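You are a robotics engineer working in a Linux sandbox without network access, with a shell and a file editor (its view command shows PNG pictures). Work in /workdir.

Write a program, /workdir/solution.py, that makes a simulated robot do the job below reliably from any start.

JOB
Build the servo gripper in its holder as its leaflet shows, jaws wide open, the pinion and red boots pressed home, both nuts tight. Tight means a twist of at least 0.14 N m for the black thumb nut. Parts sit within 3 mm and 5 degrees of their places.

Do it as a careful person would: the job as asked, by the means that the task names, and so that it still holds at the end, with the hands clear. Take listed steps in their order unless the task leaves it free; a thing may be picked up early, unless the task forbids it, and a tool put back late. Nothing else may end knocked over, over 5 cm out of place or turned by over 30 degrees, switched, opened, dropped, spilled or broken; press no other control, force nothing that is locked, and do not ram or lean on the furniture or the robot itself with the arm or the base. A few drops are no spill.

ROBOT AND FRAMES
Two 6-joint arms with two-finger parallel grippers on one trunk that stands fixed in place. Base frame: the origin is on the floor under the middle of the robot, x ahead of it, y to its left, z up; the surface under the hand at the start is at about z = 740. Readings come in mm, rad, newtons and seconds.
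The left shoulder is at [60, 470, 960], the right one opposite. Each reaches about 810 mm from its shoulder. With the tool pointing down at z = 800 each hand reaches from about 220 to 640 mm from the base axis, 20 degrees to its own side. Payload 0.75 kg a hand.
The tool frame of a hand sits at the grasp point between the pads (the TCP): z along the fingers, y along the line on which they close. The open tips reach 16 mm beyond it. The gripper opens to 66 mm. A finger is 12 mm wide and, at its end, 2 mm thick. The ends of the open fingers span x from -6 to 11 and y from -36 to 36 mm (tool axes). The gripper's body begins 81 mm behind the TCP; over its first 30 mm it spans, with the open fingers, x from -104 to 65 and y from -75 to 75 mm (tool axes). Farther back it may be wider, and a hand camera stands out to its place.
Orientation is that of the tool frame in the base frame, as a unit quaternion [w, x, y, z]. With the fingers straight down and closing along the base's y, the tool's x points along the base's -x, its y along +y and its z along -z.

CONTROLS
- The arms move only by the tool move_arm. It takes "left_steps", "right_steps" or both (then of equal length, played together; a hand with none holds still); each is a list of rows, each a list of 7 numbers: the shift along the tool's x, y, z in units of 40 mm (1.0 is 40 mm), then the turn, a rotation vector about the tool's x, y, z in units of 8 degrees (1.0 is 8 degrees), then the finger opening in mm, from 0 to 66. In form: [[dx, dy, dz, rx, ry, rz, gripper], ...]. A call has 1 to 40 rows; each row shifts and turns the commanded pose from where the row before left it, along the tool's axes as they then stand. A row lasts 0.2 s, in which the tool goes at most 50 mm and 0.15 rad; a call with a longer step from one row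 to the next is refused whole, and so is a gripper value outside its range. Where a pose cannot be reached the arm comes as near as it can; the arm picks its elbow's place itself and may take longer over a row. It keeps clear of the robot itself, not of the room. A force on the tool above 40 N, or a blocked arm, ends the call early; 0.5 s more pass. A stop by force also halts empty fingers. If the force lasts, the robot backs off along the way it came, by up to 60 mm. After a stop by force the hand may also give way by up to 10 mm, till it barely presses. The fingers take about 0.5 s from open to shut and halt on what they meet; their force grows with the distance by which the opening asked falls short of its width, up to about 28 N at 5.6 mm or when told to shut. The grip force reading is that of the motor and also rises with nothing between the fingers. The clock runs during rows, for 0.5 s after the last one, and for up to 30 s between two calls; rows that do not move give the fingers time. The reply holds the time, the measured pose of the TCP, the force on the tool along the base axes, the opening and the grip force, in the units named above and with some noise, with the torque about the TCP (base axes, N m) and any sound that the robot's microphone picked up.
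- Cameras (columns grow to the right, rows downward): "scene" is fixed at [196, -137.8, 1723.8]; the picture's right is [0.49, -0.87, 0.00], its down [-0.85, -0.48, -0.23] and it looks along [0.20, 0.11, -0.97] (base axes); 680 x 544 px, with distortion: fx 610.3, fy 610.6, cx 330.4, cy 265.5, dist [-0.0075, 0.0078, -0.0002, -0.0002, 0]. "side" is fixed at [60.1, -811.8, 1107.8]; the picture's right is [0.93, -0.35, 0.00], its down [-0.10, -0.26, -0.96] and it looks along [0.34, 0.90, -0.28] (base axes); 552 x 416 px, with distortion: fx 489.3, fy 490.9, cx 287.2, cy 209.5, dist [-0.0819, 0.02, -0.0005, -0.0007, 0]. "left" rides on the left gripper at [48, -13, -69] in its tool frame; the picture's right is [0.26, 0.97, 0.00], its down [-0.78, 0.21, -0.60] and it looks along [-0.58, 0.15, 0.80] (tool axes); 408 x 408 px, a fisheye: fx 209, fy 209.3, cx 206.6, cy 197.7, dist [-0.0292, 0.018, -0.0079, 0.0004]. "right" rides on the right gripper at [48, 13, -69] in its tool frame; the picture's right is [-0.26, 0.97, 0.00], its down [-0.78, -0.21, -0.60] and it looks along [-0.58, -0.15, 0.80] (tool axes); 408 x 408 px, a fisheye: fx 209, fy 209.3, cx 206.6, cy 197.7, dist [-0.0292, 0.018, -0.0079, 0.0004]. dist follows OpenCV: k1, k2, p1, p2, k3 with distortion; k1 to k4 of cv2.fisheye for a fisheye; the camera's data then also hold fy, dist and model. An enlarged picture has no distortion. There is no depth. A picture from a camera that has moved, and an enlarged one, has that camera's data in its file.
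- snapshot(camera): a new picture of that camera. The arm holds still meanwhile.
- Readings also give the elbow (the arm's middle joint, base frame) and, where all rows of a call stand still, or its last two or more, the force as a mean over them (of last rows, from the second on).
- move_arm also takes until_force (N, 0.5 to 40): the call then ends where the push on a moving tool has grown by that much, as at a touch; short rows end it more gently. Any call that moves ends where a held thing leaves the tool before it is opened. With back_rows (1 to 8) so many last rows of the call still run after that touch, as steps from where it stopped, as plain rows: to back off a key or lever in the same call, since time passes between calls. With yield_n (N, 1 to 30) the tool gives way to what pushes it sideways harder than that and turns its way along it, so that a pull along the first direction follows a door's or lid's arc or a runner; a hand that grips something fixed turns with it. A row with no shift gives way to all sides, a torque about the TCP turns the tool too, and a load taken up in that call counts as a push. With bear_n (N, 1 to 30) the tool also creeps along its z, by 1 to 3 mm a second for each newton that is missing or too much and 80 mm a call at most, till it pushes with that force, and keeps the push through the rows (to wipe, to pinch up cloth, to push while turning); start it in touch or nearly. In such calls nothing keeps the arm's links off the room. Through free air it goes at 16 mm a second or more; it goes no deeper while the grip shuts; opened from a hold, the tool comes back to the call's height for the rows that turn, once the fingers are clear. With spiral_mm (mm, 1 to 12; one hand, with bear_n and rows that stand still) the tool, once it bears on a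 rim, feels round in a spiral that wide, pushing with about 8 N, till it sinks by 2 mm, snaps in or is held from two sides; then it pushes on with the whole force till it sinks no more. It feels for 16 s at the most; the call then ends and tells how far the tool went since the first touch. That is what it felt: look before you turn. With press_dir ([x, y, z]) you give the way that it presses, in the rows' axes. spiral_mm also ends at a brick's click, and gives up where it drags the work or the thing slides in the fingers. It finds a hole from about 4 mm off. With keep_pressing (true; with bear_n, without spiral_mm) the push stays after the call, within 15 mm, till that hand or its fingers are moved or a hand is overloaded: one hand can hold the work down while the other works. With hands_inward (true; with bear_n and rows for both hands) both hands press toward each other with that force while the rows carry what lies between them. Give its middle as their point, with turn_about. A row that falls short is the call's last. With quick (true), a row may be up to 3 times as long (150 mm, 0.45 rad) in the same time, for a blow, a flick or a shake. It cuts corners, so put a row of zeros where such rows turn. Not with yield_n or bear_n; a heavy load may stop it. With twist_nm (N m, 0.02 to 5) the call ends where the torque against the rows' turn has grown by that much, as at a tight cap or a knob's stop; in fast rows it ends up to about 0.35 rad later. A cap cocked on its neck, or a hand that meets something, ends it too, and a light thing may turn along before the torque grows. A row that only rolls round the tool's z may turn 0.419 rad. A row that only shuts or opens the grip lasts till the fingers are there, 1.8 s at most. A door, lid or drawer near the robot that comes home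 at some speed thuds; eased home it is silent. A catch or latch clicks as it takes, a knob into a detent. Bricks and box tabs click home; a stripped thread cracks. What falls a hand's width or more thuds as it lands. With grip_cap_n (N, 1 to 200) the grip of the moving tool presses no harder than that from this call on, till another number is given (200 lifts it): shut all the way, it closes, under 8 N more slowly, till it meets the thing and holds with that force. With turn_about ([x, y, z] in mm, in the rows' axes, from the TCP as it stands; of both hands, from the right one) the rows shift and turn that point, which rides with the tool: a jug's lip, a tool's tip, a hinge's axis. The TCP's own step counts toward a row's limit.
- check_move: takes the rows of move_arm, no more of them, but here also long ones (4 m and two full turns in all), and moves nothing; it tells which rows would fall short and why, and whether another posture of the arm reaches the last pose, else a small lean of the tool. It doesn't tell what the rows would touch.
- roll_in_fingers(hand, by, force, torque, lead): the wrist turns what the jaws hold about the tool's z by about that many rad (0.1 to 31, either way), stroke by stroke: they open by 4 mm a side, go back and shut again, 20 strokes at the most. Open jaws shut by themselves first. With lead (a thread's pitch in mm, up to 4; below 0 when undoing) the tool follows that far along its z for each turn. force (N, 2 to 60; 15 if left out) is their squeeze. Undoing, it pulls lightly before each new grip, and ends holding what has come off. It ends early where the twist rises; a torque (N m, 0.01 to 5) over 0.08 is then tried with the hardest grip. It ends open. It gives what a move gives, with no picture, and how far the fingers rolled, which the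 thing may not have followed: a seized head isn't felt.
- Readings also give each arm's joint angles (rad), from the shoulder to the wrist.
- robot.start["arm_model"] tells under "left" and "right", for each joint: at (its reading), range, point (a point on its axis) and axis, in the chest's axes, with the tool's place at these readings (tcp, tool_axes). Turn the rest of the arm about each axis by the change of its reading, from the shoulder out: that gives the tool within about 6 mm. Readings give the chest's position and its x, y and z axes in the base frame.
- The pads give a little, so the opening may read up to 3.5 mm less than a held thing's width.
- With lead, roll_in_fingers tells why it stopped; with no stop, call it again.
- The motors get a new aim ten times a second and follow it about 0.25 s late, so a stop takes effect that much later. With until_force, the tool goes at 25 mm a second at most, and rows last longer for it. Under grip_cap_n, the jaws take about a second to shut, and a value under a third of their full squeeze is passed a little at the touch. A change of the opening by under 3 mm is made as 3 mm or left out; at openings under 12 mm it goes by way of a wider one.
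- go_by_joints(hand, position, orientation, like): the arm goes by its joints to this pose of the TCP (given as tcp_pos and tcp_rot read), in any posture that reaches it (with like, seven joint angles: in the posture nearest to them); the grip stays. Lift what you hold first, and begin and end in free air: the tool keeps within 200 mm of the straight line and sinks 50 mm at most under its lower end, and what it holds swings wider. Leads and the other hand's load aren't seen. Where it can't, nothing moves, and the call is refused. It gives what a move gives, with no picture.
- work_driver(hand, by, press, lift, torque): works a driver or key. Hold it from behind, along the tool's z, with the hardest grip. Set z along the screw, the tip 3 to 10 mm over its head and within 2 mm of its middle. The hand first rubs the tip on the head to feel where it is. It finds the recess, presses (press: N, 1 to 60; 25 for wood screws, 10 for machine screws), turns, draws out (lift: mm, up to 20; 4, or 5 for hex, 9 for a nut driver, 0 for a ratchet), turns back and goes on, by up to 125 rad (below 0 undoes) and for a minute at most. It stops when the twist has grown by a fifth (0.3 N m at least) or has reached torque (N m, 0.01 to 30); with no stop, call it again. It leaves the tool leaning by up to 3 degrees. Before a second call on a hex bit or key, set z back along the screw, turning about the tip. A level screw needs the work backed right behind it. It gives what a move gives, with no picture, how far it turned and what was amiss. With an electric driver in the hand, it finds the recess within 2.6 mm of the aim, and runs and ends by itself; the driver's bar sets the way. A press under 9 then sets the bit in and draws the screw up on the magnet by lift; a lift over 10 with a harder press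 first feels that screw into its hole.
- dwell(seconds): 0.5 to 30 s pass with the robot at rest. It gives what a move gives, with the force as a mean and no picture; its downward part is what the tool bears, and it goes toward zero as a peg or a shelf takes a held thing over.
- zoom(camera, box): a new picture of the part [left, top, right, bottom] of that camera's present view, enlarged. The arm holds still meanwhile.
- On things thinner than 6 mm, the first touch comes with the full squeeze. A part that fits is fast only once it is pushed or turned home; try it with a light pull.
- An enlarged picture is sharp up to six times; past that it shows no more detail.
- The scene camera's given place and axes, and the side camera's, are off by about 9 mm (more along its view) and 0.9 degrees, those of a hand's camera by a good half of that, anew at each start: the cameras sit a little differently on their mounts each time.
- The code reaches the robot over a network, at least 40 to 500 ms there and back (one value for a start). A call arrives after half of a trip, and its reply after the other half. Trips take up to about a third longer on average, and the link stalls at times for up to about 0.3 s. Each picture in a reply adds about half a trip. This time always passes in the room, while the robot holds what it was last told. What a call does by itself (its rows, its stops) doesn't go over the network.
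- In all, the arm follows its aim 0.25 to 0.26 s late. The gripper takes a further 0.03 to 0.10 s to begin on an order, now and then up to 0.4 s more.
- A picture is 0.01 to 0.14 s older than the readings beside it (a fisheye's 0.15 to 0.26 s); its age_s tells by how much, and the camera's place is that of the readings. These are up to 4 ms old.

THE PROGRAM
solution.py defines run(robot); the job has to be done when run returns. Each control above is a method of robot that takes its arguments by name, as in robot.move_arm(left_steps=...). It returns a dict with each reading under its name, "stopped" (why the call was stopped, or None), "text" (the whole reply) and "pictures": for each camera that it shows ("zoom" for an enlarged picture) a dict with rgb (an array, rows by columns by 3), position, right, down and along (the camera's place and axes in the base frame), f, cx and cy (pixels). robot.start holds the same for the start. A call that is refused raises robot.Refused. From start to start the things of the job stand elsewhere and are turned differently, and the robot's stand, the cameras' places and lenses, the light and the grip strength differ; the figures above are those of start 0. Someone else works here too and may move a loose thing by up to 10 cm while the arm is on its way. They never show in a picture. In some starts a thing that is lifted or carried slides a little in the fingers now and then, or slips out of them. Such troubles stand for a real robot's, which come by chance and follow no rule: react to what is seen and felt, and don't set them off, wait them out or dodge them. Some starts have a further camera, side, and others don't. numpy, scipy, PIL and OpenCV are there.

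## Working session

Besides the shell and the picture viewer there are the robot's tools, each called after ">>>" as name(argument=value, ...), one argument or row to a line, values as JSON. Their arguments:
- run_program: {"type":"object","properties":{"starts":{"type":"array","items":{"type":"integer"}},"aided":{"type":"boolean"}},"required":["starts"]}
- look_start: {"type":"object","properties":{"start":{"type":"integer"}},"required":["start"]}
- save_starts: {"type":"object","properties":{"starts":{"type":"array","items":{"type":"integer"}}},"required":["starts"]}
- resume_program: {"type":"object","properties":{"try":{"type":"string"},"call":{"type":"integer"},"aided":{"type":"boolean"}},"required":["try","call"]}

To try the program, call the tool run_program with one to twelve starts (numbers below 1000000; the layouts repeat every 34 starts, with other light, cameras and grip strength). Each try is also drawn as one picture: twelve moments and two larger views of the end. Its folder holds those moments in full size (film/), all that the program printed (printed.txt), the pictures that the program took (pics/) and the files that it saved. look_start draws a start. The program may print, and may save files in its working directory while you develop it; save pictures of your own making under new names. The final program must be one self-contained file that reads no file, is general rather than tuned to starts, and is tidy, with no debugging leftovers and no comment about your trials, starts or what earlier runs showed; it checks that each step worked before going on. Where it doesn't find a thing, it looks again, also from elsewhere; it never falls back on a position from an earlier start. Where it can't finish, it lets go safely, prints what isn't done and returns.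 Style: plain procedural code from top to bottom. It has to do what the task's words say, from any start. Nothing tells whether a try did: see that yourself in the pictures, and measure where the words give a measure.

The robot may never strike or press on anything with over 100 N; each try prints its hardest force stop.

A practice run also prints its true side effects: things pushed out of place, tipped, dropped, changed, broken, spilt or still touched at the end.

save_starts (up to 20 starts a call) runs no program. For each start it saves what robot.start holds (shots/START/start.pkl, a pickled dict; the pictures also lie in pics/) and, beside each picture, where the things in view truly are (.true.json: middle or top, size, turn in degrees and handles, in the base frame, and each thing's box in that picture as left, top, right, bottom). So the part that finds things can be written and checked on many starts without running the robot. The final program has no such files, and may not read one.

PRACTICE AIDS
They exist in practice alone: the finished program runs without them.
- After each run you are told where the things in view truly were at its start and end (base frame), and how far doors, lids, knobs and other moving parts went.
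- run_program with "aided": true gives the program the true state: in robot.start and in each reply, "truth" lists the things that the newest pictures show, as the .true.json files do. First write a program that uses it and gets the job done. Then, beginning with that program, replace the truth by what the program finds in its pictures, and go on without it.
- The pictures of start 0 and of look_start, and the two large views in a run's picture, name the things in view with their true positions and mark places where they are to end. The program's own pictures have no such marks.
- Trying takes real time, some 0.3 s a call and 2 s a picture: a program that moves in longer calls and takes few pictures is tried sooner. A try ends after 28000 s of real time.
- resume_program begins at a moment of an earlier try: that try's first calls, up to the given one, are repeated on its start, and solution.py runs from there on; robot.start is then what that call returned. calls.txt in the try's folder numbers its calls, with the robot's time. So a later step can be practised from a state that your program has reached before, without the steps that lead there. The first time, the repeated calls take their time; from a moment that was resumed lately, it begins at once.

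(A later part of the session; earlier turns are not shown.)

>>> run_program(
  starts=[60,94,128,196,65,99,54,56,58,61,63,64],
  aided=true,
)

```text
start 60: the program ran to its end; ended at 1700 s after 1158 calls; force stops 0; side effects: none; picture: runs/045_start60/film.png
truly, at the start (base frame, mm): gripper servo middle [632.0, -167.0, 761.0], turned -170.0 degrees; guide plate middle [522.0, 118.0, 746.0], turned -80.0 degrees; gripper cover middle [432.0, -108.0, 744.0], turned -115.0 degrees; rack jaw middle [320.0, 47.0, 765.0], turned 159.0 degrees; rack jaw middle [336.0, -85.0, 765.0], turned -80.0 degrees; pinion middle [396.0, 16.0, 752.0], turned 86.0 degrees; finger boot middle [345.0, 127.0, 749.0], turned -165.0 degrees; black thumb nut middle [604.0, -99.0, 748.0], turned 170.0 degrees; finger boot middle [338.0, -169.0, 749.0], turned -139.0 degrees; black thumb nut middle [628.0, 15.0, 748.0], turned -116.0 degrees; battery middle [336.0, -275.0, 747.0], turned -93.0 degrees; battery middle [378.0, -275.0, 747.0], turned -86.0 degrees; yellow gear motor middle [455.0, -275.0, 751.0], turned -90.0 degrees; rover wheel middle [456.0, -355.0, 771.0], turned 0.0 degrees; gripper housing middle [535.0, -5.0, 778.0], turned -90.0 degrees; bumper middle [353.0, -385.0, 749.0], turned -96.0 degrees
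truly, at the end (base frame, mm): gripper servo middle [535.0, -16.0, 769.0], turned -90.0 degrees; guide plate middle [535.0, -5.0, 792.0], turned -90.0 degrees; gripper cover middle [534.0, -5.0, 802.0], turned -90.0 degrees; rack jaw middle [529.0, 10.0, 814.0], turned 90.0 degrees; rack jaw middle [541.0, -20.0, 814.0], turned -90.0 degrees; pinion middle [535.0, -6.0, 798.0], turned 164.0 degrees; finger boot middle [534.0, 35.0, 831.0], turned 90.0 degrees; black thumb nut middle [568.0, -5.0, 814.0], turned 133.0 degrees; finger boot middle [535.0, -45.0, 831.0], turned -90.0 degrees; black thumb nut middle [502.0, -5.0, 814.0], turned 101.0 degrees; spacer sleeve middle [360.0, -470.0, 754.0], turned 90.0 degrees; spacer sleeve middle [366.0, -520.0, 754.0], turned 90.0 degrees; bumper middle [353.0, -385.0, 749.0], turned -96.0 degrees; spacer sleeve middle [360.0, -570.0, 754.0], turned 90.0 degrees; rover wheel middle [456.0, -355.0, 771.0], turned 0.0 degrees; battery middle [336.0, -275.0, 747.0], turned -93.0 degrees
The gripper is built.

start 94: the program ran to its end; ended at 1606 s after 1008 calls; force stops 0; side effects: none; picture: runs/045_start94/film.png
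truly, at the start (base frame, mm): gripper servo middle [632.0, -168.0, 761.0], turned -171.0 degrees; guide plate middle [522.0, 118.0, 746.0], turned -80.0 degrees; gripper cover middle [432.0, -109.0, 744.0], turned -115.0 degrees; rack jaw middle [320.0, 47.0, 765.0], turned 159.0 degrees; rack jaw middle [336.0, -85.0, 765.0], turned -80.0 degrees; pinion middle [396.0, 16.0, 752.0], turned 86.0 degrees; finger boot middle [345.0, 127.0, 749.0], turned -165.0 degrees; black thumb nut middle [604.0, -100.0, 748.0], turned 170.0 degrees; finger boot middle [338.0, -169.0, 749.0], turned -139.0 degrees; black thumb nut middle [628.0, 15.0, 748.0], turned -116.0 degrees; rover wheel middle [456.0, -355.0, 771.0], turned 0.0 degrees; yellow gear motor middle [455.0, -275.0, 751.0], turned -90.0 degrees; battery middle [378.0, -275.0, 747.0], turned -86.0 degrees; battery middle [336.0, -275.0, 747.0], turned -93.0 degrees; bumper middle [353.0, -385.0, 749.0], turned -96.0 degrees; controller deck middle [596.0, -296.0, 750.0], turned -93.0 degrees
truly, at the end (base frame, mm): gripper servo middle [535.0, -15.0, 769.0], turned -91.0 degrees; guide plate middle [536.0, -4.0, 792.0], turned -90.0 degrees; gripper cover middle [535.0, -4.0, 802.0], turned -90.0 degrees; rack jaw middle [529.0, 11.0, 814.0], turned 90.0 degrees; rack jaw middle [542.0, -19.0, 814.0], turned -90.0 degrees; pinion middle [535.0, -5.0, 798.0], turned 149.0 degrees; finger boot middle [535.0, 36.0, 831.0], turned 91.0 degrees; black thumb nut middle [568.0, -5.0, 814.0], turned 134.0 degrees; finger boot middle [536.0, -44.0, 831.0], turned -90.0 degrees; black thumb nut middle [502.0, -5.0, 814.0], turned -90.0 degrees; spacer sleeve middle [360.0, -470.0, 754.0], turned 90.0 degrees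; spacer sleeve middle [366.0, -520.0, 754.0], turned 90.0 degrees; bumper middle [353.0, -385.0, 749.0], turned -96.0 degrees; spacer sleeve middle [360.0, -570.0, 754.0], turned 90.0 degrees; rover wheel middle [456.0, -355.0, 771.0], turned 0.0 degrees; battery middle [336.0, -275.0, 747.0], turned -93.0 degrees
The gripper is built.

start 128: the program ran to its end; ended at 2166 s after 1326 calls; force stops 0; side effects: none; picture: runs/045_start128/film.png
truly, at the start (base frame, mm): gripper servo middle [632.0, -168.0, 761.0], turned -171.0 degrees; guide plate middle [522.0, 118.0, 746.0], turned -80.0 degrees; gripper cover middle [432.0, -109.0, 744.0], turned -115.0 degrees; rack jaw middle [320.0, 47.0, 765.0], turned 159.0 degrees; rack jaw middle [336.0, -85.0, 765.0], turned -80.0 degrees; pinion middle [396.0, 16.0, 752.0], turned 86.0 degrees; finger boot middle [345.0, 127.0, 749.0], turned -165.0 degrees; black thumb nut middle [604.0, -100.0, 748.0], turned 170.0 degrees; finger boot middle [338.0, -169.0, 749.0], turned -139.0 degrees; black thumb nut middle [628.0, 15.0, 748.0], turned -116.0 degrees; battery middle [378.0, -275.0, 747.0], turned -86.0 degrees; battery middle [336.0, -275.0, 747.0], turned -93.0 degrees; gripper housing middle [535.0, -5.0, 778.0], turned -90.0 degrees; rover wheel middle [456.0, -355.0, 771.0], turned 0.0 degrees; yellow gear motor middle [455.0, -275.0, 751.0], turned -90.0 degrees; bumper middle [353.0, -385.0, 749.0], turned -96.0 degrees
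truly, at the end (base frame, mm): gripper servo middle [535.0, -15.0, 769.0], turned -89.0 degrees; guide plate middle [535.0, -5.0, 792.0], turned -90.0 degrees; gripper cover middle [534.0, -5.0, 802.0], turned -90.0 degrees; rack jaw middle [529.0, 10.0, 814.0], turned 90.0 degrees; rack jaw middle [540.0, -20.0, 814.0], turned -90.0 degrees; pinion middle [535.0, -5.0, 798.0], turned 165.0 degrees; finger boot middle [535.0, 35.0, 831.0], turned 90.0 degrees; black thumb nut middle [568.0, -5.0, 814.0], turned 129.0 degrees; finger boot middle [535.0, -45.0, 831.0], turned -89.0 degrees; black thumb nut middle [502.0, -5.0, 814.0], turned 179.0 degrees; spacer sleeve middle [360.0, -470.0, 754.0], turned 90.0 degrees; spacer sleeve middle [366.0, -520.0, 754.0], turned 90.0 degrees; bumper middle [353.0, -385.0, 749.0], turned -96.0 degrees; spacer sleeve middle [360.0, -570.0, 754.0], turned 90.0 degrees; rover wheel middle [456.0, -355.0, 771.0], turned 0.0 degrees; battery middle [336.0, -275.0, 747.0], turned -93.0 degrees
The gripper is built.

start 196: the program ran to its end; ended at 1636 s after 1057 calls; force stops 0; side effects: none; picture: runs/045_start196/film.png
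truly, at the start (base frame, mm): gripper servo middle [632.0, -168.0, 761.0], turned -171.0 degrees; guide plate middle [522.0, 118.0, 746.0], turned -80.0 degrees; gripper cover middle [432.0, -109.0, 744.0], turned -115.0 degrees; rack jaw middle [320.0, 47.0, 765.0], turned 159.0 degrees; rack jaw middle [336.0, -85.0, 765.0], turned -80.0 degrees; pinion middle [396.0, 16.0, 752.0], turned 86.0 degrees; finger boot middle [345.0, 127.0, 749.0], turned -165.0 degrees; black thumb nut middle [604.0, -100.0, 748.0], turned 170.0 degrees; finger boot middle [338.0, -169.0, 749.0], turned -139.0 degrees; black thumb nut middle [628.0, 15.0, 748.0], turned -116.0 degrees; battery middle [336.0, -275.0, 747.0], turned -93.0 degrees; battery middle [378.0, -275.0, 747.0], turned -86.0 degrees; yellow gear motor middle [455.0, -275.0, 751.0], turned -90.0 degrees; rover wheel middle [456.0, -355.0, 771.0], turned 0.0 degrees; bumper middle [353.0, -385.0, 749.0], turned -96.0 degrees; gripper housing middle [535.0, -5.0, 778.0], turned -90.0 degrees
truly, at the end (base frame, mm): gripper servo middle [535.0, -15.0, 769.0], turned -90.0 degrees; guide plate middle [535.0, -5.0, 792.0], turned -90.0 degrees; gripper cover middle [534.0, -5.0, 802.0], turned -90.0 degrees; rack jaw middle [529.0, 10.0, 814.0], turned 90.0 degrees; rack jaw middle [541.0, -19.0, 814.0], turned -90.0 degrees; pinion middle [535.0, -5.0, 798.0], turned 14.0 degrees; finger boot middle [535.0, 35.0, 831.0], turned 91.0 degrees; black thumb nut middle [568.0, -5.0, 814.0], turned 121.0 degrees; finger boot middle [535.0, -44.0, 831.0], turned -90.0 degrees; black thumb nut middle [502.0, -5.0, 814.0], turned 145.0 degrees; spacer sleeve middle [360.0, -470.0, 754.0], turned 90.0 degrees; spacer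 sleeve middle [366.0, -520.0, 754.0], turned 90.0 degrees; bumper middle [353.0, -385.0, 749.0], turned -96.0 degrees; spacer sleeve middle [360.0, -570.0, 754.0], turned 90.0 degrees; rover wheel middle [456.0, -355.0, 771.0], turned 0.0 degrees; battery middle [336.0, -275.0, 747.0], turned -93.0 degrees
The gripper is built.

start 65: the program ran to its end; ended at 1375 s after 871 calls; force stops 0; side effects: none; picture: runs/045_start65/film.png
truly, at the start (base frame, mm): gripper servo middle [602.0, 114.0, 761.0], turned 82.0 degrees; guide plate middle [450.0, 167.0, 746.0], turned -108.0 degrees; gripper cover middle [419.0, -69.0, 744.0], turned -103.0 degrees; rack jaw middle [419.0, -141.0, 765.0], turned 154.0 degrees; rack jaw middle [319.0, 190.0, 765.0], turned 2.0 degrees; pinion middle [325.0, 44.0, 752.0], turned 110.0 degrees; finger boot middle [300.0, -145.0, 749.0], turned -115.0 degrees; black thumb nut middle [299.0, -89.0, 748.0], turned -168.0 degrees; finger boot middle [375.0, 43.0, 749.0], turned -44.0 degrees; black thumb nut middle [607.0, -58.0, 748.0], turned 105.0 degrees; battery middle [328.0, -225.0, 747.0], turned -86.0 degrees; battery middle [286.0, -225.0, 747.0], turned -93.0 degrees; yellow gear motor middle [405.0, -225.0, 751.0], turned -90.0 degrees; rover wheel middle [406.0, -305.0, 771.0], turned 0.0 degrees; bumper middle [303.0, -335.0, 749.0], turned -96.0 degrees; gripper housing middle [485.0, 45.0, 778.0], turned -90.0 degrees
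truly, at the end (base frame, mm): gripper servo middle [485.0, 35.0, 769.0], turned -90.0 degrees; guide plate middle [485.0, 46.0, 792.0], turned -90.0 degrees; gripper cover middle [484.0, 45.0, 802.0], turned -90.0 degrees; rack jaw middle [491.0, 31.0, 814.0], turned -90.0 degrees; rack jaw middle [479.0, 61.0, 814.0], turned 90.0 degrees; pinion middle [485.0, 45.0, 798.0], turned 165.0 degrees; finger boot middle [485.0, 6.0, 831.0], turned -89.0 degrees; black thumb nut middle [518.0, 45.0, 814.0], turned 177.0 degrees; finger boot middle [485.0, 86.0, 831.0], turned 90.0 degrees; black thumb nut middle [452.0, 45.0, 814.0], turned 97.0 degrees; spacer sleeve middle [316.0, -470.0, 754.0], turned 90.0 degrees; spacer sleeve middle [310.0, -420.0, 754.0], turned 90.0 degrees; spacer sleeve middle [310.0, -520.0, 754.0], turned 90.0 degrees; bumper middle [303.0, -335.0, 749.0], turned -96.0 degrees; rover chassis middle [480.0, -470.0, 780.0], turned -90.0 degrees; rover wheel middle [406.0, -305.0, 771.0], turned 0.0 degrees
The gripper is built.

start 99: the program ran to its end; ended at 1489 s after 943 calls; force stops 0; side effects: none; picture: runs/045_start99/film.png
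truly, at the start (base frame, mm): gripper servo middle [602.0, 114.0, 761.0], turned 82.0 degrees; guide plate middle [450.0, 167.0, 746.0], turned -108.0 degrees; gripper cover middle [419.0, -69.0, 744.0], turned -103.0 degrees; rack jaw middle [419.0, -141.0, 765.0], turned 154.0 degrees; rack jaw middle [319.0, 190.0, 765.0], turned 2.0 degrees; pinion middle [325.0, 44.0, 752.0], turned 110.0 degrees; finger boot middle [300.0, -145.0, 749.0], turned -115.0 degrees; black thumb nut middle [299.0, -89.0, 748.0], turned -168.0 degrees; finger boot middle [375.0, 43.0, 749.0], turned -44.0 degrees; black thumb nut middle [607.0, -58.0, 748.0], turned 105.0 degrees; battery middle [328.0, -225.0, 747.0], turned -86.0 degrees; battery middle [286.0, -225.0, 747.0], turned -93.0 degrees; yellow gear motor middle [405.0, -225.0, 751.0], turned -90.0 degrees; rover wheel middle [406.0, -305.0, 771.0], turned 0.0 degrees; bumper middle [303.0, -335.0, 749.0], turned -96.0 degrees; gripper housing middle [485.0, 45.0, 778.0], turned -90.0 degrees
truly, at the end (base frame, mm): gripper servo middle [485.0, 34.0, 769.0], turned -90.0 degrees; guide plate middle [485.0, 45.0, 792.0], turned -90.0 degrees; gripper cover middle [484.0, 44.0, 802.0], turned -90.0 degrees; rack jaw middle [492.0, 30.0, 814.0], turned -90.0 degrees; rack jaw middle [479.0, 59.0, 814.0], turned 90.0 degrees; pinion middle [485.0, 44.0, 798.0], turned 15.0 degrees; finger boot middle [486.0, 5.0, 831.0], turned -90.0 degrees; black thumb nut middle [518.0, 44.0, 814.0], turned -142.0 degrees; finger boot middle [485.0, 84.0, 831.0], turned 91.0 degrees; black thumb nut middle [452.0, 44.0, 814.0], turned 101.0 degrees; spacer sleeve middle [316.0, -470.0, 754.0], turned 90.0 degrees; spacer sleeve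 middle [310.0, -420.0, 754.0], turned 90.0 degrees; spacer sleeve middle [310.0, -520.0, 754.0], turned 90.0 degrees; bumper middle [303.0, -335.0, 749.0], turned -96.0 degrees; rover chassis middle [480.0, -470.0, 780.0], turned -90.0 degrees; rover wheel middle [406.0, -305.0, 771.0], turned 0.0 degrees
The gripper is built.

start 54: the program ran to its end; ended at 1497 s after 928 calls; force stops 0; side effects: none; picture: runs/045_start54/film.png
truly, at the start (base frame, mm): gripper servo middle [603.0, -117.0, 761.0], turned 69.0 degrees; guide plate middle [468.0, 82.0, 746.0], turned 27.0 degrees; gripper cover middle [551.0, -212.0, 744.0], turned 138.0 degrees; rack jaw middle [359.0, -107.0, 765.0], turned -52.0 degrees; rack jaw middle [300.0, 19.0, 765.0], turned 14.0 degrees; pinion middle [287.0, -227.0, 752.0], turned 122.0 degrees; finger boot middle [285.0, 109.0, 749.0], turned -29.0 degrees; black thumb nut middle [400.0, -221.0, 748.0], turned 118.0 degrees; finger boot middle [578.0, 7.0, 749.0], turned -160.0 degrees; black thumb nut middle [453.0, -161.0, 748.0], turned -30.0 degrees; gripper housing middle [485.0, -55.0, 778.0], turned -90.0 degrees; battery middle [328.0, -325.0, 747.0], turned -86.0 degrees; battery middle [286.0, -325.0, 747.0], turned -93.0 degrees; yellow gear motor middle [405.0, -325.0, 751.0], turned -90.0 degrees; rover wheel middle [406.0, -405.0, 771.0], turned 0.0 degrees; bumper middle [303.0, -435.0, 749.0], turned -96.0 degrees
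truly, at the end (base frame, mm): gripper servo middle [485.0, -65.0, 769.0], turned -90.0 degrees; guide plate middle [485.0, -55.0, 792.0], turned 90.0 degrees; gripper cover middle [484.0, -55.0, 802.0], turned 90.0 degrees; rack jaw middle [491.0, -70.0, 814.0], turned -89.0 degrees; rack jaw middle [478.0, -40.0, 814.0], turned 90.0 degrees; pinion middle [485.0, -55.0, 798.0], turned -30.0 degrees; finger boot middle [485.0, -95.0, 831.0], turned 90.0 degrees; black thumb nut middle [518.0, -55.0, 814.0], turned -18.0 degrees; finger boot middle [484.0, -15.0, 831.0], turned 91.0 degrees; black thumb nut middle [452.0, -55.0, 814.0], turned -157.0 degrees; bumper middle [303.0, -435.0, 749.0], turned -96.0 degrees; spacer sleeve middle [310.0, -520.0, 754.0], turned 90.0 degrees; rover wheel middle [406.0, -405.0, 771.0], turned 0.0 degrees; spacer sleeve middle [316.0, -570.0, 754.0], turned 90.0 degrees; battery middle [286.0, -325.0, 747.0], turned -93.0 degrees; spacer sleeve middle [310.0, -620.0, 754.0], turned 90.0 degrees
The gripper is built.

start 56: the program ran to its end; ended at 1783 s after 945 calls; force stops 0; side effects: none; picture: runs/045_start56/film.png
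truly, at the start (base frame, mm): gripper servo middle [431.0, 212.0, 761.0], turned 97.0 degrees; guide plate middle [572.0, 213.0, 746.0], turned -109.0 degrees; gripper cover middle [519.0, -30.0, 744.0], turned -57.0 degrees; rack jaw middle [377.0, -47.0, 765.0], turned 52.0 degrees; rack jaw middle [339.0, 207.0, 765.0], turned 45.0 degrees; pinion middle [480.0, 204.0, 752.0], turned 137.0 degrees; finger boot middle [398.0, 66.0, 749.0], turned -60.0 degrees; black thumb nut middle [335.0, 103.0, 748.0], turned 178.0 degrees; finger boot middle [305.0, -92.0, 749.0], turned -154.0 degrees; black thumb nut middle [585.0, 103.0, 748.0], turned -84.0 degrees; battery middle [328.0, -175.0, 747.0], turned -86.0 degrees; yellow gear motor middle [405.0, -175.0, 751.0], turned -90.0 degrees; gripper housing middle [485.0, 95.0, 778.0], turned -90.0 degrees; battery middle [286.0, -175.0, 747.0], turned -93.0 degrees; rover wheel middle [406.0, -255.0, 771.0], turned 0.0 degrees; bumper middle [303.0, -285.0, 749.0], turned -96.0 degrees
truly, at the end (base frame, mm): gripper servo middle [485.0, 85.0, 769.0], turned -89.0 degrees; guide plate middle [485.0, 95.0, 792.0], turned -89.0 degrees; gripper cover middle [484.0, 95.0, 802.0], turned -90.0 degrees; rack jaw middle [479.0, 109.0, 814.0], turned 90.0 degrees; rack jaw middle [491.0, 80.0, 814.0], turned -89.0 degrees; pinion middle [485.0, 95.0, 798.0], turned 45.0 degrees; finger boot middle [485.0, 134.0, 831.0], turned 91.0 degrees; black thumb nut middle [518.0, 95.0, 814.0], turned -91.0 degrees; finger boot middle [486.0, 55.0, 831.0], turned -90.0 degrees; black thumb nut middle [452.0, 95.0, 814.0], turned 27.0 degrees; spacer sleeve middle [310.0, -470.0, 754.0], turned 90.0 degrees; spacer sleeve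 middle [316.0, -420.0, 754.0], turned 90.0 degrees; spacer sleeve middle [310.0, -370.0, 754.0], turned 90.0 degrees; rover chassis middle [480.0, -420.0, 780.0], turned -90.0 degrees; bumper middle [303.0, -285.0, 749.0], turned -96.0 degrees; rover wheel middle [406.0, -255.0, 771.0], turned 0.0 degrees
The gripper is built.

start 58: the program ran to its end; ended at 1256 s after 831 calls; force stops 0; side effects: none; picture: runs/045_start58/film.png
truly, at the start (base frame, mm): gripper servo middle [485.0, -112.0, 761.0], turned 80.0 degrees; guide plate middle [554.0, 165.0, 746.0], turned -25.0 degrees; gripper cover middle [369.0, -82.0, 744.0], turned -167.0 degrees; rack jaw middle [390.0, 147.0, 765.0], turned 5.0 degrees; rack jaw middle [340.0, 48.0, 765.0], turned 43.0 degrees; pinion middle [277.0, 132.0, 752.0], turned 164.0 degrees; finger boot middle [324.0, 145.0, 749.0], turned -150.0 degrees; black thumb nut middle [296.0, -27.0, 748.0], turned -24.0 degrees; finger boot middle [586.0, -53.0, 749.0], turned -18.0 degrees; black thumb nut middle [575.0, 68.0, 748.0], turned -179.0 degrees; gripper housing middle [485.0, 45.0, 778.0], turned -90.0 degrees; battery middle [286.0, -225.0, 747.0], turned -93.0 degrees; battery middle [328.0, -225.0, 747.0], turned -86.0 degrees; yellow gear motor middle [405.0, -225.0, 751.0], turned -90.0 degrees; rover wheel middle [406.0, -305.0, 771.0], turned 0.0 degrees; bumper middle [303.0, -335.0, 749.0], turned -96.0 degrees
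truly, at the end (base frame, mm): gripper servo middle [485.0, 35.0, 769.0], turned -90.0 degrees; guide plate middle [485.0, 45.0, 792.0], turned -90.0 degrees; gripper cover middle [484.0, 45.0, 802.0], turned -91.0 degrees; rack jaw middle [479.0, 60.0, 814.0], turned 90.0 degrees; rack jaw middle [491.0, 30.0, 814.0], turned -90.0 degrees; pinion middle [485.0, 45.0, 798.0], turned -60.0 degrees; finger boot middle [485.0, 5.0, 831.0], turned 89.0 degrees; black thumb nut middle [518.0, 45.0, 814.0], turned 3.0 degrees; finger boot middle [485.0, 85.0, 831.0], turned 90.0 degrees; black thumb nut middle [452.0, 45.0, 814.0], turned -88.0 degrees; spacer sleeve middle [316.0, -470.0, 754.0], turned 90.0 degrees; spacer sleeve middle [310.0, -520.0, 754.0], turned 90.0 degrees; spacer sleeve middle [310.0, -420.0, 754.0], turned 90.0 degrees; bumper middle [303.0, -335.0, 749.0], turned -96.0 degrees; rover chassis middle [480.0, -470.0, 780.0], turned -90.0 degrees; rover wheel middle [406.0, -305.0, 771.0], turned 0.0 degrees
The gripper is built.

start 61: the program ran to its end; ended at 1467 s after 848 calls; force stops 0; side effects: none; picture: runs/045_start61/film.png
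truly, at the start (base frame, mm): gripper servo middle [524.0, -99.0, 761.0], turned 71.0 degrees; guide plate middle [556.0, 158.0, 746.0], turned -11.0 degrees; gripper cover middle [374.0, -111.0, 744.0], turned 167.0 degrees; rack jaw middle [401.0, 183.0, 765.0], turned 114.0 degrees; rack jaw middle [333.0, 61.0, 765.0], turned 81.0 degrees; pinion middle [277.0, -53.0, 752.0], turned -141.0 degrees; finger boot middle [275.0, 151.0, 749.0], turned 112.0 degrees; black thumb nut middle [343.0, 180.0, 748.0], turned -37.0 degrees; finger boot middle [474.0, -92.0, 749.0], turned 111.0 degrees; black thumb nut middle [600.0, -134.0, 748.0], turned 156.0 degrees; yellow gear motor middle [405.0, -225.0, 751.0], turned -90.0 degrees; rover wheel middle [406.0, -305.0, 771.0], turned 0.0 degrees; battery middle [328.0, -225.0, 747.0], turned -86.0 degrees; battery middle [286.0, -225.0, 747.0], turned -93.0 degrees; bumper middle [303.0, -335.0, 749.0], turned -96.0 degrees; controller deck middle [546.0, -246.0, 750.0], turned -93.0 degrees
truly, at the end (base frame, mm): gripper servo middle [485.0, 35.0, 769.0], turned -90.0 degrees; guide plate middle [485.0, 45.0, 792.0], turned -90.0 degrees; gripper cover middle [484.0, 45.0, 802.0], turned -91.0 degrees; rack jaw middle [479.0, 60.0, 814.0], turned 90.0 degrees; rack jaw middle [491.0, 30.0, 814.0], turned -90.0 degrees; pinion middle [485.0, 45.0, 798.0], turned -61.0 degrees; finger boot middle [485.0, 5.0, 831.0], turned -90.0 degrees; black thumb nut middle [518.0, 45.0, 814.0], turned -125.0 degrees; finger boot middle [485.0, 85.0, 831.0], turned 90.0 degrees; black thumb nut middle [452.0, 45.0, 814.0], turned -174.0 degrees; spacer sleeve middle [316.0, -470.0, 754.0], turned 90.0 degrees; spacer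 sleeve middle [310.0, -420.0, 754.0], turned 90.0 degrees; spacer sleeve middle [310.0, -520.0, 754.0], turned 90.0 degrees; bumper middle [303.0, -335.0, 749.0], turned -96.0 degrees; rover chassis middle [480.0, -470.0, 780.0], turned -90.0 degrees; rover wheel middle [406.0, -305.0, 771.0], turned 0.0 degrees
The gripper is built.

start 63: the program ran to its end; ended at 1227 s after 836 calls; force stops 0; side effects: none; picture: runs/045_start63/film.png
truly, at the start (base frame, mm): gripper servo middle [290.0, -248.0, 761.0], turned 162.0 degrees; guide plate middle [506.0, 92.0, 746.0], turned 95.0 degrees; gripper cover middle [374.0, -187.0, 744.0], turned 88.0 degrees; rack jaw middle [368.0, 69.0, 765.0], turned -143.0 degrees; rack jaw middle [339.0, -94.0, 765.0], turned 9.0 degrees; pinion middle [592.0, 92.0, 752.0], turned 47.0 degrees; finger boot middle [538.0, -152.0, 749.0], turned 180.0 degrees; black thumb nut middle [476.0, -158.0, 748.0], turned -102.0 degrees; finger boot middle [309.0, -19.0, 749.0], turned 121.0 degrees; black thumb nut middle [373.0, -22.0, 748.0], turned -68.0 degrees; gripper housing middle [485.0, -55.0, 778.0], turned -90.0 degrees; rover wheel middle [406.0, -405.0, 771.0], turned 0.0 degrees; yellow gear motor middle [405.0, -325.0, 751.0], turned -90.0 degrees; battery middle [328.0, -325.0, 747.0], turned -86.0 degrees; battery middle [286.0, -325.0, 747.0], turned -93.0 degrees; bumper middle [303.0, -435.0, 749.0], turned -96.0 degrees
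truly, at the end (base frame, mm): gripper servo middle [485.0, -65.0, 769.0], turned -90.0 degrees; guide plate middle [485.0, -54.0, 792.0], turned 90.0 degrees; gripper cover middle [484.0, -55.0, 802.0], turned -90.0 degrees; rack jaw middle [479.0, -40.0, 814.0], turned 90.0 degrees; rack jaw middle [490.0, -69.0, 814.0], turned -90.0 degrees; pinion middle [485.0, -55.0, 798.0], turned -1.0 degrees; finger boot middle [485.0, -15.0, 831.0], turned 90.0 degrees; black thumb nut middle [452.0, -55.0, 814.0], turned -121.0 degrees; finger boot middle [484.0, -94.0, 831.0], turned -90.0 degrees; black thumb nut middle [518.0, -55.0, 814.0], turned -122.0 degrees; spacer sleeve middle [310.0, -520.0, 754.0], turned 90.0 degrees; bumper middle [303.0, -435.0, 749.0], turned -96.0 degrees; rover wheel middle [406.0, -405.0, 771.0], turned 0.0 degrees; spacer sleeve middle [316.0, -570.0, 754.0], turned 90.0 degrees; spacer sleeve middle [310.0, -620.0, 754.0], turned 90.0 degrees; battery middle [286.0, -325.0, 747.0], turned -93.0 degrees
The gripper is built.

start 64: the program ran to its end; ended at 1513 s after 927 calls; force stops 0; side effects: none; picture: runs/045_start64/film.png
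truly, at the start (base frame, mm): gripper servo middle [583.0, 43.0, 761.0], turned -104.0 degrees; guide plate middle [499.0, 180.0, 746.0], turned -82.0 degrees; gripper cover middle [470.0, -133.0, 744.0], turned -74.0 degrees; rack jaw middle [367.0, 79.0, 765.0], turned -73.0 degrees; rack jaw middle [405.0, 180.0, 765.0], turned 66.0 degrees; pinion middle [327.0, 9.0, 752.0], turned -20.0 degrees; finger boot middle [311.0, -79.0, 749.0], turned 59.0 degrees; black thumb nut middle [285.0, 31.0, 748.0], turned -87.0 degrees; finger boot middle [554.0, -71.0, 749.0], turned 166.0 degrees; black thumb nut middle [342.0, 197.0, 748.0], turned 159.0 degrees; battery middle [328.0, -225.0, 747.0], turned -86.0 degrees; battery middle [286.0, -225.0, 747.0], turned -93.0 degrees; yellow gear motor middle [405.0, -225.0, 751.0], turned -90.0 degrees; rover wheel middle [406.0, -305.0, 771.0], turned 0.0 degrees; bumper middle [303.0, -335.0, 749.0], turned -96.0 degrees; gripper housing middle [485.0, 45.0, 778.0], turned -90.0 degrees
truly, at the end (base frame, mm): gripper servo middle [485.0, 36.0, 769.0], turned -90.0 degrees; guide plate middle [485.0, 45.0, 792.0], turned -90.0 degrees; gripper cover middle [484.0, 46.0, 802.0], turned -90.0 degrees; rack jaw middle [479.0, 60.0, 814.0], turned 90.0 degrees; rack jaw middle [491.0, 30.0, 814.0], turned -89.0 degrees; pinion middle [485.0, 46.0, 798.0], turned -104.0 degrees; finger boot middle [486.0, 5.0, 831.0], turned -89.0 degrees; black thumb nut middle [452.0, 45.0, 814.0], turned -146.0 degrees; finger boot middle [485.0, 85.0, 831.0], turned 91.0 degrees; black thumb nut middle [518.0, 45.0, 814.0], turned 33.0 degrees; spacer sleeve middle [316.0, -470.0, 754.0], turned 90.0 degrees; spacer sleeve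 middle [310.0, -420.0, 754.0], turned 90.0 degrees; spacer sleeve middle [310.0, -520.0, 754.0], turned 90.0 degrees; bumper middle [303.0, -335.0, 749.0], turned -96.0 degrees; rover chassis middle [480.0, -470.0, 780.0], turned -90.0 degrees; rover wheel middle [406.0, -305.0, 771.0], turned 0.0 degrees
The gripper is built.
```

```bash
cd /workdir; for s in 60 94 128 196 65 99 54 56 58 61 63 64; do echo == $s; grep -E "FAILED|SLIPPED|END|Error|drag|on the stud|on the post False|TEXT.*(stop|thud|crack|left the)|SHORT .*(force|block)|SET DOWN" runs/045_start$s/log.txt | cut -c1-170 | head -24; done
```

```text
== 60
61 115 drag nut 3.6 ('left', 'at [624. 21. 758.] z [0.41 -0.58 -0.71] x [0.22 0.81 -0.54]')
70 137 dragged [6. 1.8 9.6] [13. -8. -10.]
432 610 on the stud True [-0.4 1.1 6. 1.8 3.1 -2.2] [([568.0, -4.0, 820.0], -167.0, 0, [812.0, 828.0]), ([623.0, 54.0, 750.0], -133.0, 54, [734.0, 767.0])]
758 1099 TEXT stopped in row 4 (left hand): the held thing left the tool; the commanded pose is now the measured one
810 1156 on the stud True [-0.7 1.1 6.3 0.5 0.2 1.5] [([568.0, -4.0, 814.0], 102.0, 0, [806.0, 822.0]), ([504.0, -4.0, 821.0], 163.0, 5, [812.0, 830.0])]
944 1413 TEXT stopped in row 4 (left hand): the held thing left the tool; the commanded pose is now the measured one
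1158 1698 END cpu 135
== 94
57 120 drag nut 3.6 ('left', 'at [625. 19. 757.] z [0.41 -0.58 -0.71] x [-0.22 -0.81 0.54]')
68 146 dragged [2.6 5.4 -1.9] [12. -7. -4.]
421 651 on the stud True [0.9 0.4 6.4 -0.5 -2. -1.5] [([568.0, -5.0, 820.0], -165.0, 0, [812.0, 828.0]), ([627.0, 69.0, 748.0], -116.0, 0, [740.0, 756.0])]
670 1063 on the stud False [-1.7 0.1 7.4 0.1 0.3 0.1] [([568.0, -5.0, 814.0], 120.0, 0, [806.0, 822.0]), ([504.0, -3.0, 821.0], -53.0, 1, [812.0, 829.0])]
692 1084 on the stud False [0.2 -1.5 6.3 -0.4 -0.3 -0.1] [([568.0, -5.0, 814.0], 121.0, 0, [806.0, 822.0]), ([502.0, -5.0, 820.0], -53.0, 0, [812.0, 828.0])]
705 1096 on the stud True [0.4 -1.2 6.9 -0.4 -0.3 -1.2] [([568.0, -5.0, 814.0], 126.0, 0, [806.0, 822.0]), ([502.0, -5.0, 820.0], -54.0, 0, [812.0, 828.0])]
1008 1602 END cpu 129
== 128
61 113 drag nut 4.4 ('left', 'at [626. 10. 758.] z [0.37 -0.64 -0.67] x [-0.3 -0.77 0.57]')
70 135 dragged [4.1 0.6 9.1] [14. -8. -10.]
82 155 drag nut 1.3 ('left', 'at [625. 18. 766.] z [0.39 -0.67 -0.63] x [0.32 0.74 -0.6 ]')
91 176 dragged [3.1 -0.3 8. ] [12. -5. -8.]
103 196 drag nut 1.5 ('left', 'at [623. 16. 765.] z [0.41 -0.58 -0.71] x [-0.22 -0.81 0.54]')
112 219 dragged [3.1 0.6 7.4] [15. -8. -9.]
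124 239 drag nut 1.5 ('left', 'at [622. 17. 765.] z [0.37 -0.64 -0.67] x [-0.3 -0.77 0.57]')
134 262 dragged [4.8 -0.5 9.8] [11. -6. -10.]
146 282 drag nut 1.4 ('left', 'at [623. 16. 765.] z [0.41 -0.58 -0.71] x [-0.22 -0.81 0.54]')
155 305 dragged [4. 0.2 8.5] [14. -7. -9.]
167 324 drag nut 1.5 ('left', 'at [622. 17. 765.] z [0.37 -0.64 -0.67] x [-0.3 -0.77 0.57]')
177 348 dragged [3.7 0.5 7.9] [15. -7. -9.]
349 576 drag nut 1.1 ('left', 'at [628. 20. 765.] z [0.4 -0.7 -0.59] x [0.9 0.18 0.4 ]')
358 597 dragged [3.2 -2. 9.3] [13. -7. -10.]
370 619 drag nut 0.9 ('left', 'at [629. 22. 765.] z [0.4 -0.7 -0.59] x [0.9 0.18 0.4 ]')
382 646 dragged [2. -2. 9.] [14. -6. -10.]
394 668 drag nut 1.0 ('left', 'at [629. 21. 765.] z [0.4 -0.7 -0.59] x [0.9 0.18 0.4 ]')
403 691 dragged [4. -0.2 8.2] [10. -6. -9.]
415 713 drag nut 0.9 ('left', 'at [629. 21. 765.] z [0.4 -0.7 -0.59] x [0.9 0.18 0.4 ]')
424 737 dragged [4.5 -0.3 8.6] [12. -6. -9.]
436 758 drag nut 1.0 ('left', 'at [629. 21. 765.] z [0.4 -0.7 -0.59] x [0.9 0.18 0.4 ]')
445 780 dragged [3.7 0.7 8. ] [14. -7. -10.]
457 802 drag nut 0.9 ('left', 'at [629. 21. 765.] z [0.4 -0.7 -0.59] x [0.9 0.18 0.4 ]')
467 825 dragged [4.9 0.1 10.9] [14. -6. -10.]
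== 196
59 114 drag nut 3.6 ('left', 'at [625. 21. 758.] z [0.41 -0.58 -0.71] x [0.22 0.81 -0.54]')
69 136 dragged [1.6 -0.3 7.3] [15. -8. -9.]
81 157 drag nut 1.1 ('left', 'at [627. 29. 767.] z [0.4 -0.7 -0.59] x [0.33 0.71 -0.62]')
91 180 dragged [6.2 -1.6 14.2] [13. -8. -9.]
103 200 drag nut 1.2 ('left', 'at [625. 26. 766.] z [0.39 -0.67 -0.63] x [0.32 0.74 -0.6 ]')
113 224 dragged [4.5 0.5 9.9] [14. -8. -10.]
125 244 drag nut 0.9 ('left', 'at [616. 35. 762.] z [0.35 -0.61 -0.71] x [-0.79 -0.6 0.12]')
136 268 dragged [3.7 0.3 5.5] [15. -8. -9.]
498 767 on the stud True [-0.4 0.4 6.6 0.1 0.8 0.7] [([568.0, -5.0, 820.0], -164.0, 0, [812.0, 828.0]), ([439.0, -35.0, 751.0], 0.0, 90, [736.0, 766.0])]
753 1163 on the stud True [-0.5 -0.6 6.4 0.8 0.7 0.3] [([568.0, -4.0, 814.0], 112.0, 0, [806.0, 822.0]), ([502.0, -4.0, 820.0], 164.0, 0, [812.0, 828.0])]
1057 1633 END cpu 168
== 65
189 296 PICK FAILED pinion [([325.0, 44.0, 752.0], 110.0, 0, [740.0, 765.0])]
374 544 PICK FAILED nut [([261.0, -137.0, 748.0], -169.0, 0, [740.0, 756.0]), ([607.0, -58.0, 748.0], 105.0, 0, [740.0, 756.0])]
421 609 on the stud False [1.1 -2. 6.9 0. -1.3 0. ] [([515.0, 44.0, 821.0], -127.0, 2, [812.0, 829.0]), ([607.0, -58.0, 748.0], 105.0, 0, [740.0, 756.0])]
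440 623 on the stud True [0.2 -0.2 5.9 0.3 -0.1 0.5] [([518.0, 45.0, 820.0], -126.0, 0, [812.0, 828.0]), ([607.0, -58.0, 748.0], 105.0, 0, [740.0, 756.0])]
610 936 on the stud True [0.4 -1.1 6.3 -0.5 -0.7 -0.8] [([518.0, 45.0, 814.0], 173.0, 0, [806.0, 822.0]), ([452.0, 45.0, 820.0], 126.0, 0, [812.0, 828.0])]
871 1372 END cpu 136
== 99
386 565 on the stud True [-0.6 -0.5 6.6 -0.9 0.8 -0.4] [([519.0, 44.0, 820.0], -92.0, 0, [812.0, 828.0]), ([607.0, -58.0, 748.0], 105.0, 0, [740.0, 756.0])]
561 886 on the stud False [1. 1.6 7.1 0.5 -0.3 -1. ] [([518.0, 45.0, 814.0], -170.0, 0, [806.0, 822.0]), ([455.0, 44.0, 821.0], 126.0, 1, [812.0, 829.0])]
577 899 on the stud True [0.1 -1. 6.1 -0.3 -0.6 -0.3] [([518.0, 45.0, 814.0], -170.0, 0, [806.0, 822.0]), ([452.0, 46.0, 820.0], 127.0, 0, [812.0, 828.0])]
943 1486 END cpu 138
== 54
147 254 TEXT stopped in row 1 (right hand): the held thing left the tool; the commanded pose is now the measured one
147 254 SLIPPED plate 0.0 [([466.0, 81.0, 746.0], 26.0, 0, [740.0, 752.0])]
463 677 on the stud True [0.4 0.5 6.9 0.2 -1. 2.1] [([519.0, -54.0, 820.0], 36.0, 0, [812.0, 828.0]), ([453.0, -161.0, 748.0], -30.0, 0, [740.0, 756.0])]
625 980 on the stud False [-2.3 1.9 9. 2.5 -1.8 3.2] [([518.0, -55.0, 814.0], -32.0, 0, [806.0, 822.0]), ([454.0, -51.0, 821.0], 70.0, 2, [812.0, 829.0])]
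637 989 on the stud True [-1.1 -0.4 9.2 -0.4 1. 4.7] [([518.0, -55.0, 814.0], -32.0, 0, [806.0, 822.0]), ([452.0, -52.0, 821.0], 72.0, 3, [812.0, 830.0])]
928 1494 END cpu 151
== 56
333 559 PICK FAILED cover [([380.0, 10.0, 744.0], -120.0, 0, [740.0, 748.0])]
393 691 PICK FAILED nut [([335.0, 103.0, 748.0], 178.0, 0, [740.0, 756.0]), ([585.0, 103.0, 748.0], -84.0, 0, [740.0, 756.0])]
405 735 PICK FAILED nut [([335.0, 103.0, 748.0], 178.0, 0, [740.0, 756.0]), ([585.0, 103.0, 748.0], -84.0, 0, [740.0, 756.0])]
447 798 on the stud True [-0.4 -0.3 5.6 -0.9 0.8 -0.9] [([518.0, 95.0, 820.0], -30.0, 0, [812.0, 828.0]), ([585.0, 103.0, 748.0], -84.0, 0, [740.0, 756.0])]
572 1087 PICK FAILED nut [([518.0, 95.0, 814.0], -96.0, 0, [806.0, 822.0]), ([585.0, 103.0, 748.0], -84.0, 0, [740.0, 756.0])]
621 1163 on the stud True [0.2 0.1 5.8 -0.6 0.3 6.7] [([518.0, 95.0, 814.0], -92.0, 0, [806.0, 822.0]), ([452.0, 95.0, 820.0], 53.0, 0, [812.0, 828.0])]
945 1780 END cpu 174
== 58
386 515 on the stud True [-0.3 -0.5 6.2 -0.7 0.2 1.7] [([519.0, 45.0, 820.0], 55.0, 0, [812.0, 828.0]), ([575.0, 68.0, 748.0], -179.0, 0, [740.0, 756.0])]
540 792 on the stud True [0.1 -0.7 6.8 -0.5 -0.3 -0.6] [([518.0, 45.0, 814.0], 2.0, 0, [806.0, 822.0]), ([452.0, 45.0, 820.0], -66.0, 0, [812.0, 828.0])]
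831 1253 END cpu 130
== 61
381 592 on the stud True [0.1 -0.5 6.7 -0.5 0. 0.8] [([518.0, 45.0, 820.0], -76.0, 0, [812.0, 828.0]), ([600.0, -134.0, 748.0], 156.0, 0, [740.0, 756.0])]
551 912 on the stud True [-0.3 -0.5 7. -0.3 0.4 -2. ] [([519.0, 46.0, 814.0], -148.0, 0, [806.0, 822.0]), ([453.0, 46.0, 820.0], -143.0, 0, [812.0, 828.0])]
848 1463 END cpu 138
== 63
376 493 on the stud False [0.8 -2.8 6. -11.4 -3.7 -0.7] [([476.0, -158.0, 748.0], -102.0, 0, [740.0, 756.0]), ([519.0, -54.0, 820.0], -21.0, 0, [812.0, 828.0])]
388 502 on the stud True [-0.8 -0.6 7. -0.3 -0.5 0.3] [([476.0, -158.0, 748.0], -102.0, 0, [740.0, 756.0]), ([519.0, -53.0, 821.0], -21.0, 9, [811.0, 832.0])]
551 772 on the stud True [0.9 -0. 7.2 0.8 -1.9 0.9] [([452.0, -54.0, 820.0], -90.0, 0, [812.0, 828.0]), ([518.0, -55.0, 814.0], -125.0, 0, [806.0, 822.0])]
836 1225 END cpu 140
== 64
164 269 PICK FAILED pinion [([327.0, 9.0, 752.0], -20.0, 0, [740.0, 765.0])]
377 556 on the stud True [0.3 -1. 7.1 -0.5 0.2 1.5] [([285.0, 31.0, 748.0], -87.0, 0, [740.0, 756.0]), ([518.0, 45.0, 820.0], 90.0, 0, [812.0, 828.0])]
551 872 on the stud True [0.5 1.2 8.8 1.3 0.4 10.2] [([455.0, 46.0, 821.0], 72.0, 3, [812.0, 829.0]), ([518.0, 45.0, 814.0], 14.0, 0, [806.0, 822.0])]
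565 897 BUILD FAILED nut loose [([404.0, -164.0, 748.0], 49.0, 180, [740.0, 756.0]), ([518.0, 45.0, 814.0], 15.0, 0, [806.0, 822.0])]
626 999 on the stud True [0. -0.9 6. -0.1 0. -0.1] [([452.0, 45.0, 820.0], -118.0, 0, [812.0, 828.0]), ([518.0, 45.0, 814.0], 29.0, 0, [806.0, 822.0])]
927 1510 END cpu 149
```

```bash
cd /workdir && echo 64; awk '$1>=528 && $1<=566' runs/045_start64/log.txt | cut -c1-200; echo 54;  awk '$1>=610 && $1<=645' runs/045_start54/log.txt | cut -c1-200
```

```text
64
529 848 in hand found 0.29 n 89 [-0.1 -0.1 -0.8 0.3 1.9 -0.1]
532 857 in hand found 0.37 n 92 [0.2 -0.2 -0.3 1.1 0.7 -0.2]
533 857 refine left found 0.54 n 359 surprise 0.1 [0.1 -0.1 0.1 -0. -0. 0.1]
534 859 sink 11 [1.5 -0.3 3.5] [-7. 8. 2.]
535 859 in hand found 0.32 n 91 [-0.1 0.1 -0.1 -1.2 -0.9 0.3]
536 859 refine left found 0.55 n 340 surprise 0.3 [0.2 -0.2 -0.2 -0. 0. 0. ]
537 861 sink 5 [-0.2 0.2 -0.3] [-2. 1. 3.]
537 861  aim [0.6 -0.83] [-1.4 0.4 0.1] h 5.3
538 862  aim [-0.7 0.12] [-0.9 0.8 -1.1] h 4.7
539 863  aim [-0.71 0.26] [-0.6 0.8 -2.6] h 4.4
540 864  aim [0.07 -0.39] [-0.6 0.7 -3.5] h 4.2
541 865  aim [0.96 -1.64] [-0.6 0.6 -5.4] h 4.0
542 866  aim [0.86 -1.38] [-0.5 0.6 -6. ] h 4.1
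543 867  aim [-1.07 1.06] [0.2 1.1 -6. ] h 5.1
544 868  aim [0.52 -0.27] [-0. 0.8 -7. ] h 4.9
545 869  aim [1.01 0.16] [0.3 0.8 -8.4] h 4.7
546 870  aim [-0.08 0.12] [0.6 1.2 -10. ] h 5.0
547 871 peck (0, 0) 3.5 [0.3 0.9 0.8 1.2 -0.2 10.3] [-6. 8. 6.]
548 872 peck (0, 0) 6.0 [0.5 1.2 0.7 1.3 -0.2 10.3] [-11. 14. 9.]
550 872 in hand found 0.34 n 91 [-0. -0. 0.2 -0.5 -0.2 0.1]
551 872 refine left found 0.59 n 329 surprise 0.4 [-0.1 0.3 -0.3 -0. 0. -0.1]
551 872 on the stud True [0.5 1.2 8.8 1.3 0.4 10.2] [([455.0, 46.0, 821.0], 72.0, 3, [812.0, 829.0]), ([518.0, 45.0, 814.0], 14.0, 0, [806.0, 822.0])]
551 872 start thread [0. -175.] [([455.0, 46.0, 821.0], 72.0, 3, [812.0, 829.0]), ([518.0, 45.0, 814.0], 14.0, 0, [806.0, 822.0])]
552 880 started [-15. 13. 2.] [-0.19 -0.12 0.07] [([452.0, 41.0, 821.0], -113.0, 1, [812.0, 829.0]), ([518.0, 45.0, 814.0], 14.0, 0, [806.0, 822.0])]
554 882 opened [-0.7 0.4 -0.9] [-11. 10. 1.]
558 885 refine left found 0.55 n 313 surprise 0.8 [0.4 0.7 0.2 0.1 0. 0.1]
559 885 built nut left found 0.13 n 94 [4.7 -1.8 0.5 2.8 -1.1 -0. ]
561 892 refine left found 0.61 n 412 surprise 0.6 [0.1 -0. 0.6 0. -0.1 0.1]
562 892 built nut left found 0.15 n 108 [-0.7 -1.7 11.4 3.5 1.6 -0. ]
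564 897 refine left found 0.55 n 400 surprise 0.5 [-0. 0.4 0.3 0.1 -0.1 0.1]
565 897 built nut left found 0.15 n 98 [-4.8 0. 0.2 0.6 -1.9 -0. ]
565 897 BUILD FAILED nut loose [([404.0, -164.0, 748.0], 49.0, 180, [740.0, 756.0]), ([518.0, 45.0, 814.0], 15.0, 0, [806.0, 822.0])]
54
610 967  aim [-0.53 -0.8 ] [-0.1 0.7 -1.6] h 3.4
611 968  aim [1.36 0.59] [0.2 0.3 -2. ] h 3.6
612 969  aim [0.37 0.43] [0.2 0.6 -2.4] h 4.0
613 970  aim [-0.65 -0.75] [-0.2 0.9 -2.3] h 4.7
614 971  aim [0.48 -0.28] [-0. 0.6 -2.5] h 6.5
615 972  aim [0.42 -0.47] [-0.2 0.9 -3.9] h 6.8
616 973  aim [0.2 -0.69] [-0.3 1.1 -4.4] h 6.9
617 974  aim [-0.41 -0.94] [-0.3 1. -3.2] h 5.6
618 975  aim [-1.03 1.97] [0.5 1.1 -2.6] h 5.4
619 976  aim [-0.24 0.73] [0.4 1.1 -2.8] h 5.3
621 978 peck (0, 0) 3.5 [-2.6 1.1 0.7 1.5 -0.1 3.7] [-2. -1. 7.]
622 980 peck (0, 0) 6.0 [-2.7 1.2 0.7 1.4 -0.1 3.7] [-1. -1. 8.]
624 980 in hand found 0.33 n 93 [0.2 -0.1 0.1 0.3 2. -0.1]
625 980 refine right found 0.55 n 276 surprise 1.9 [-0.3 -0.1 -0.6 -0. 0.1 0.3]
625 980 on the stud False [-2.3 1.9 9. 2.5 -1.8 3.2] [([518.0, -55.0, 814.0], -32.0, 0, [806.0, 822.0]), ([454.0, -51.0, 821.0], 70.0, 2, [812.0, 829.0])]
628 983 in hand found 0.34 n 94 [-0. 0. -0.1 -0.1 -0.1 0. ]
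629 983 refine right found 0.55 n 286 surprise 2.2 [-0.2 -0. -0.5 0. 0.1 0. ]
630 985 sink 5 [-0.2 -0.7 -1.5] [5. 4. -4.]
630 985  aim [0.97 0.34] [0.7 -0.2 0. ] h 6.5
631 986  aim [1.56 -0.36] [0.2 0.5 -3.7] h 6.8
632 986  aim [-0.14 -0.06] [-0.9 0.1 -4.8] h 5.8
633 988 peck (0, 0) 3.5 [-1.2 -0.6 1.2 -0.6 0.9 4.9] [-5. -4. 8.]
634 989 peck (0, 0) 6.0 [-1.3 -0.5 1.1 -0.6 1. 4.9] [-9. -7. 10.]
636 989 in hand found 0.32 n 94 [0. -0. -0.1 0.2 0.1 -0.1]
637 989 refine right found 0.55 n 249 surprise 0.6 [-0.3 0.2 -0. 0.1 0. 0.2]
637 989 on the stud True [-1.1 -0.4 9.2 -0.4 1. 4.7] [([518.0, -55.0, 814.0], -32.0, 0, [806.0, 822.0]), ([452.0, -52.0, 821.0], 72.0, 3, [812.0, 830.0])]
637 989 start thread [0. -200.] [([518.0, -55.0, 814.0], -32.0, 0, [806.0, 822.0]), ([452.0, -52.0, 821.0], 72.0, 3, [812.0, 830.0])]
638 997 started [-6. -6. 5.] [0.08 -0.25 0.04] [([518.0, -55.0, 814.0], -32.0, 0, [806.0, 822.0]), ([452.0, -58.0, 821.0], -133.0, 1, [812.0, 829.0])]
640 999 opened [-0.5 0.3 0.6] [-0. -1. 0.]
644 1002 refine right found 0.46 n 308 surprise 1.2 [-0.1 0.3 0.9 0.1 0. -0.1]
645 1002 built nut right found 0.35 n 94 [1.3 -0.2 6.7 -1.3 -2.4 0. ]
645 1002 3.5 [(327.5, 'r', np.float64(5.0), 0), (327.5, 'r', np.float64(0.0), 0), (327.5, 'r', np.float64(0.0), 0), (235.0, 'r', np.float64(10.0), 0), (212.5, 'r', np.float64(15.0), 0), (200.0, 'r', n
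```

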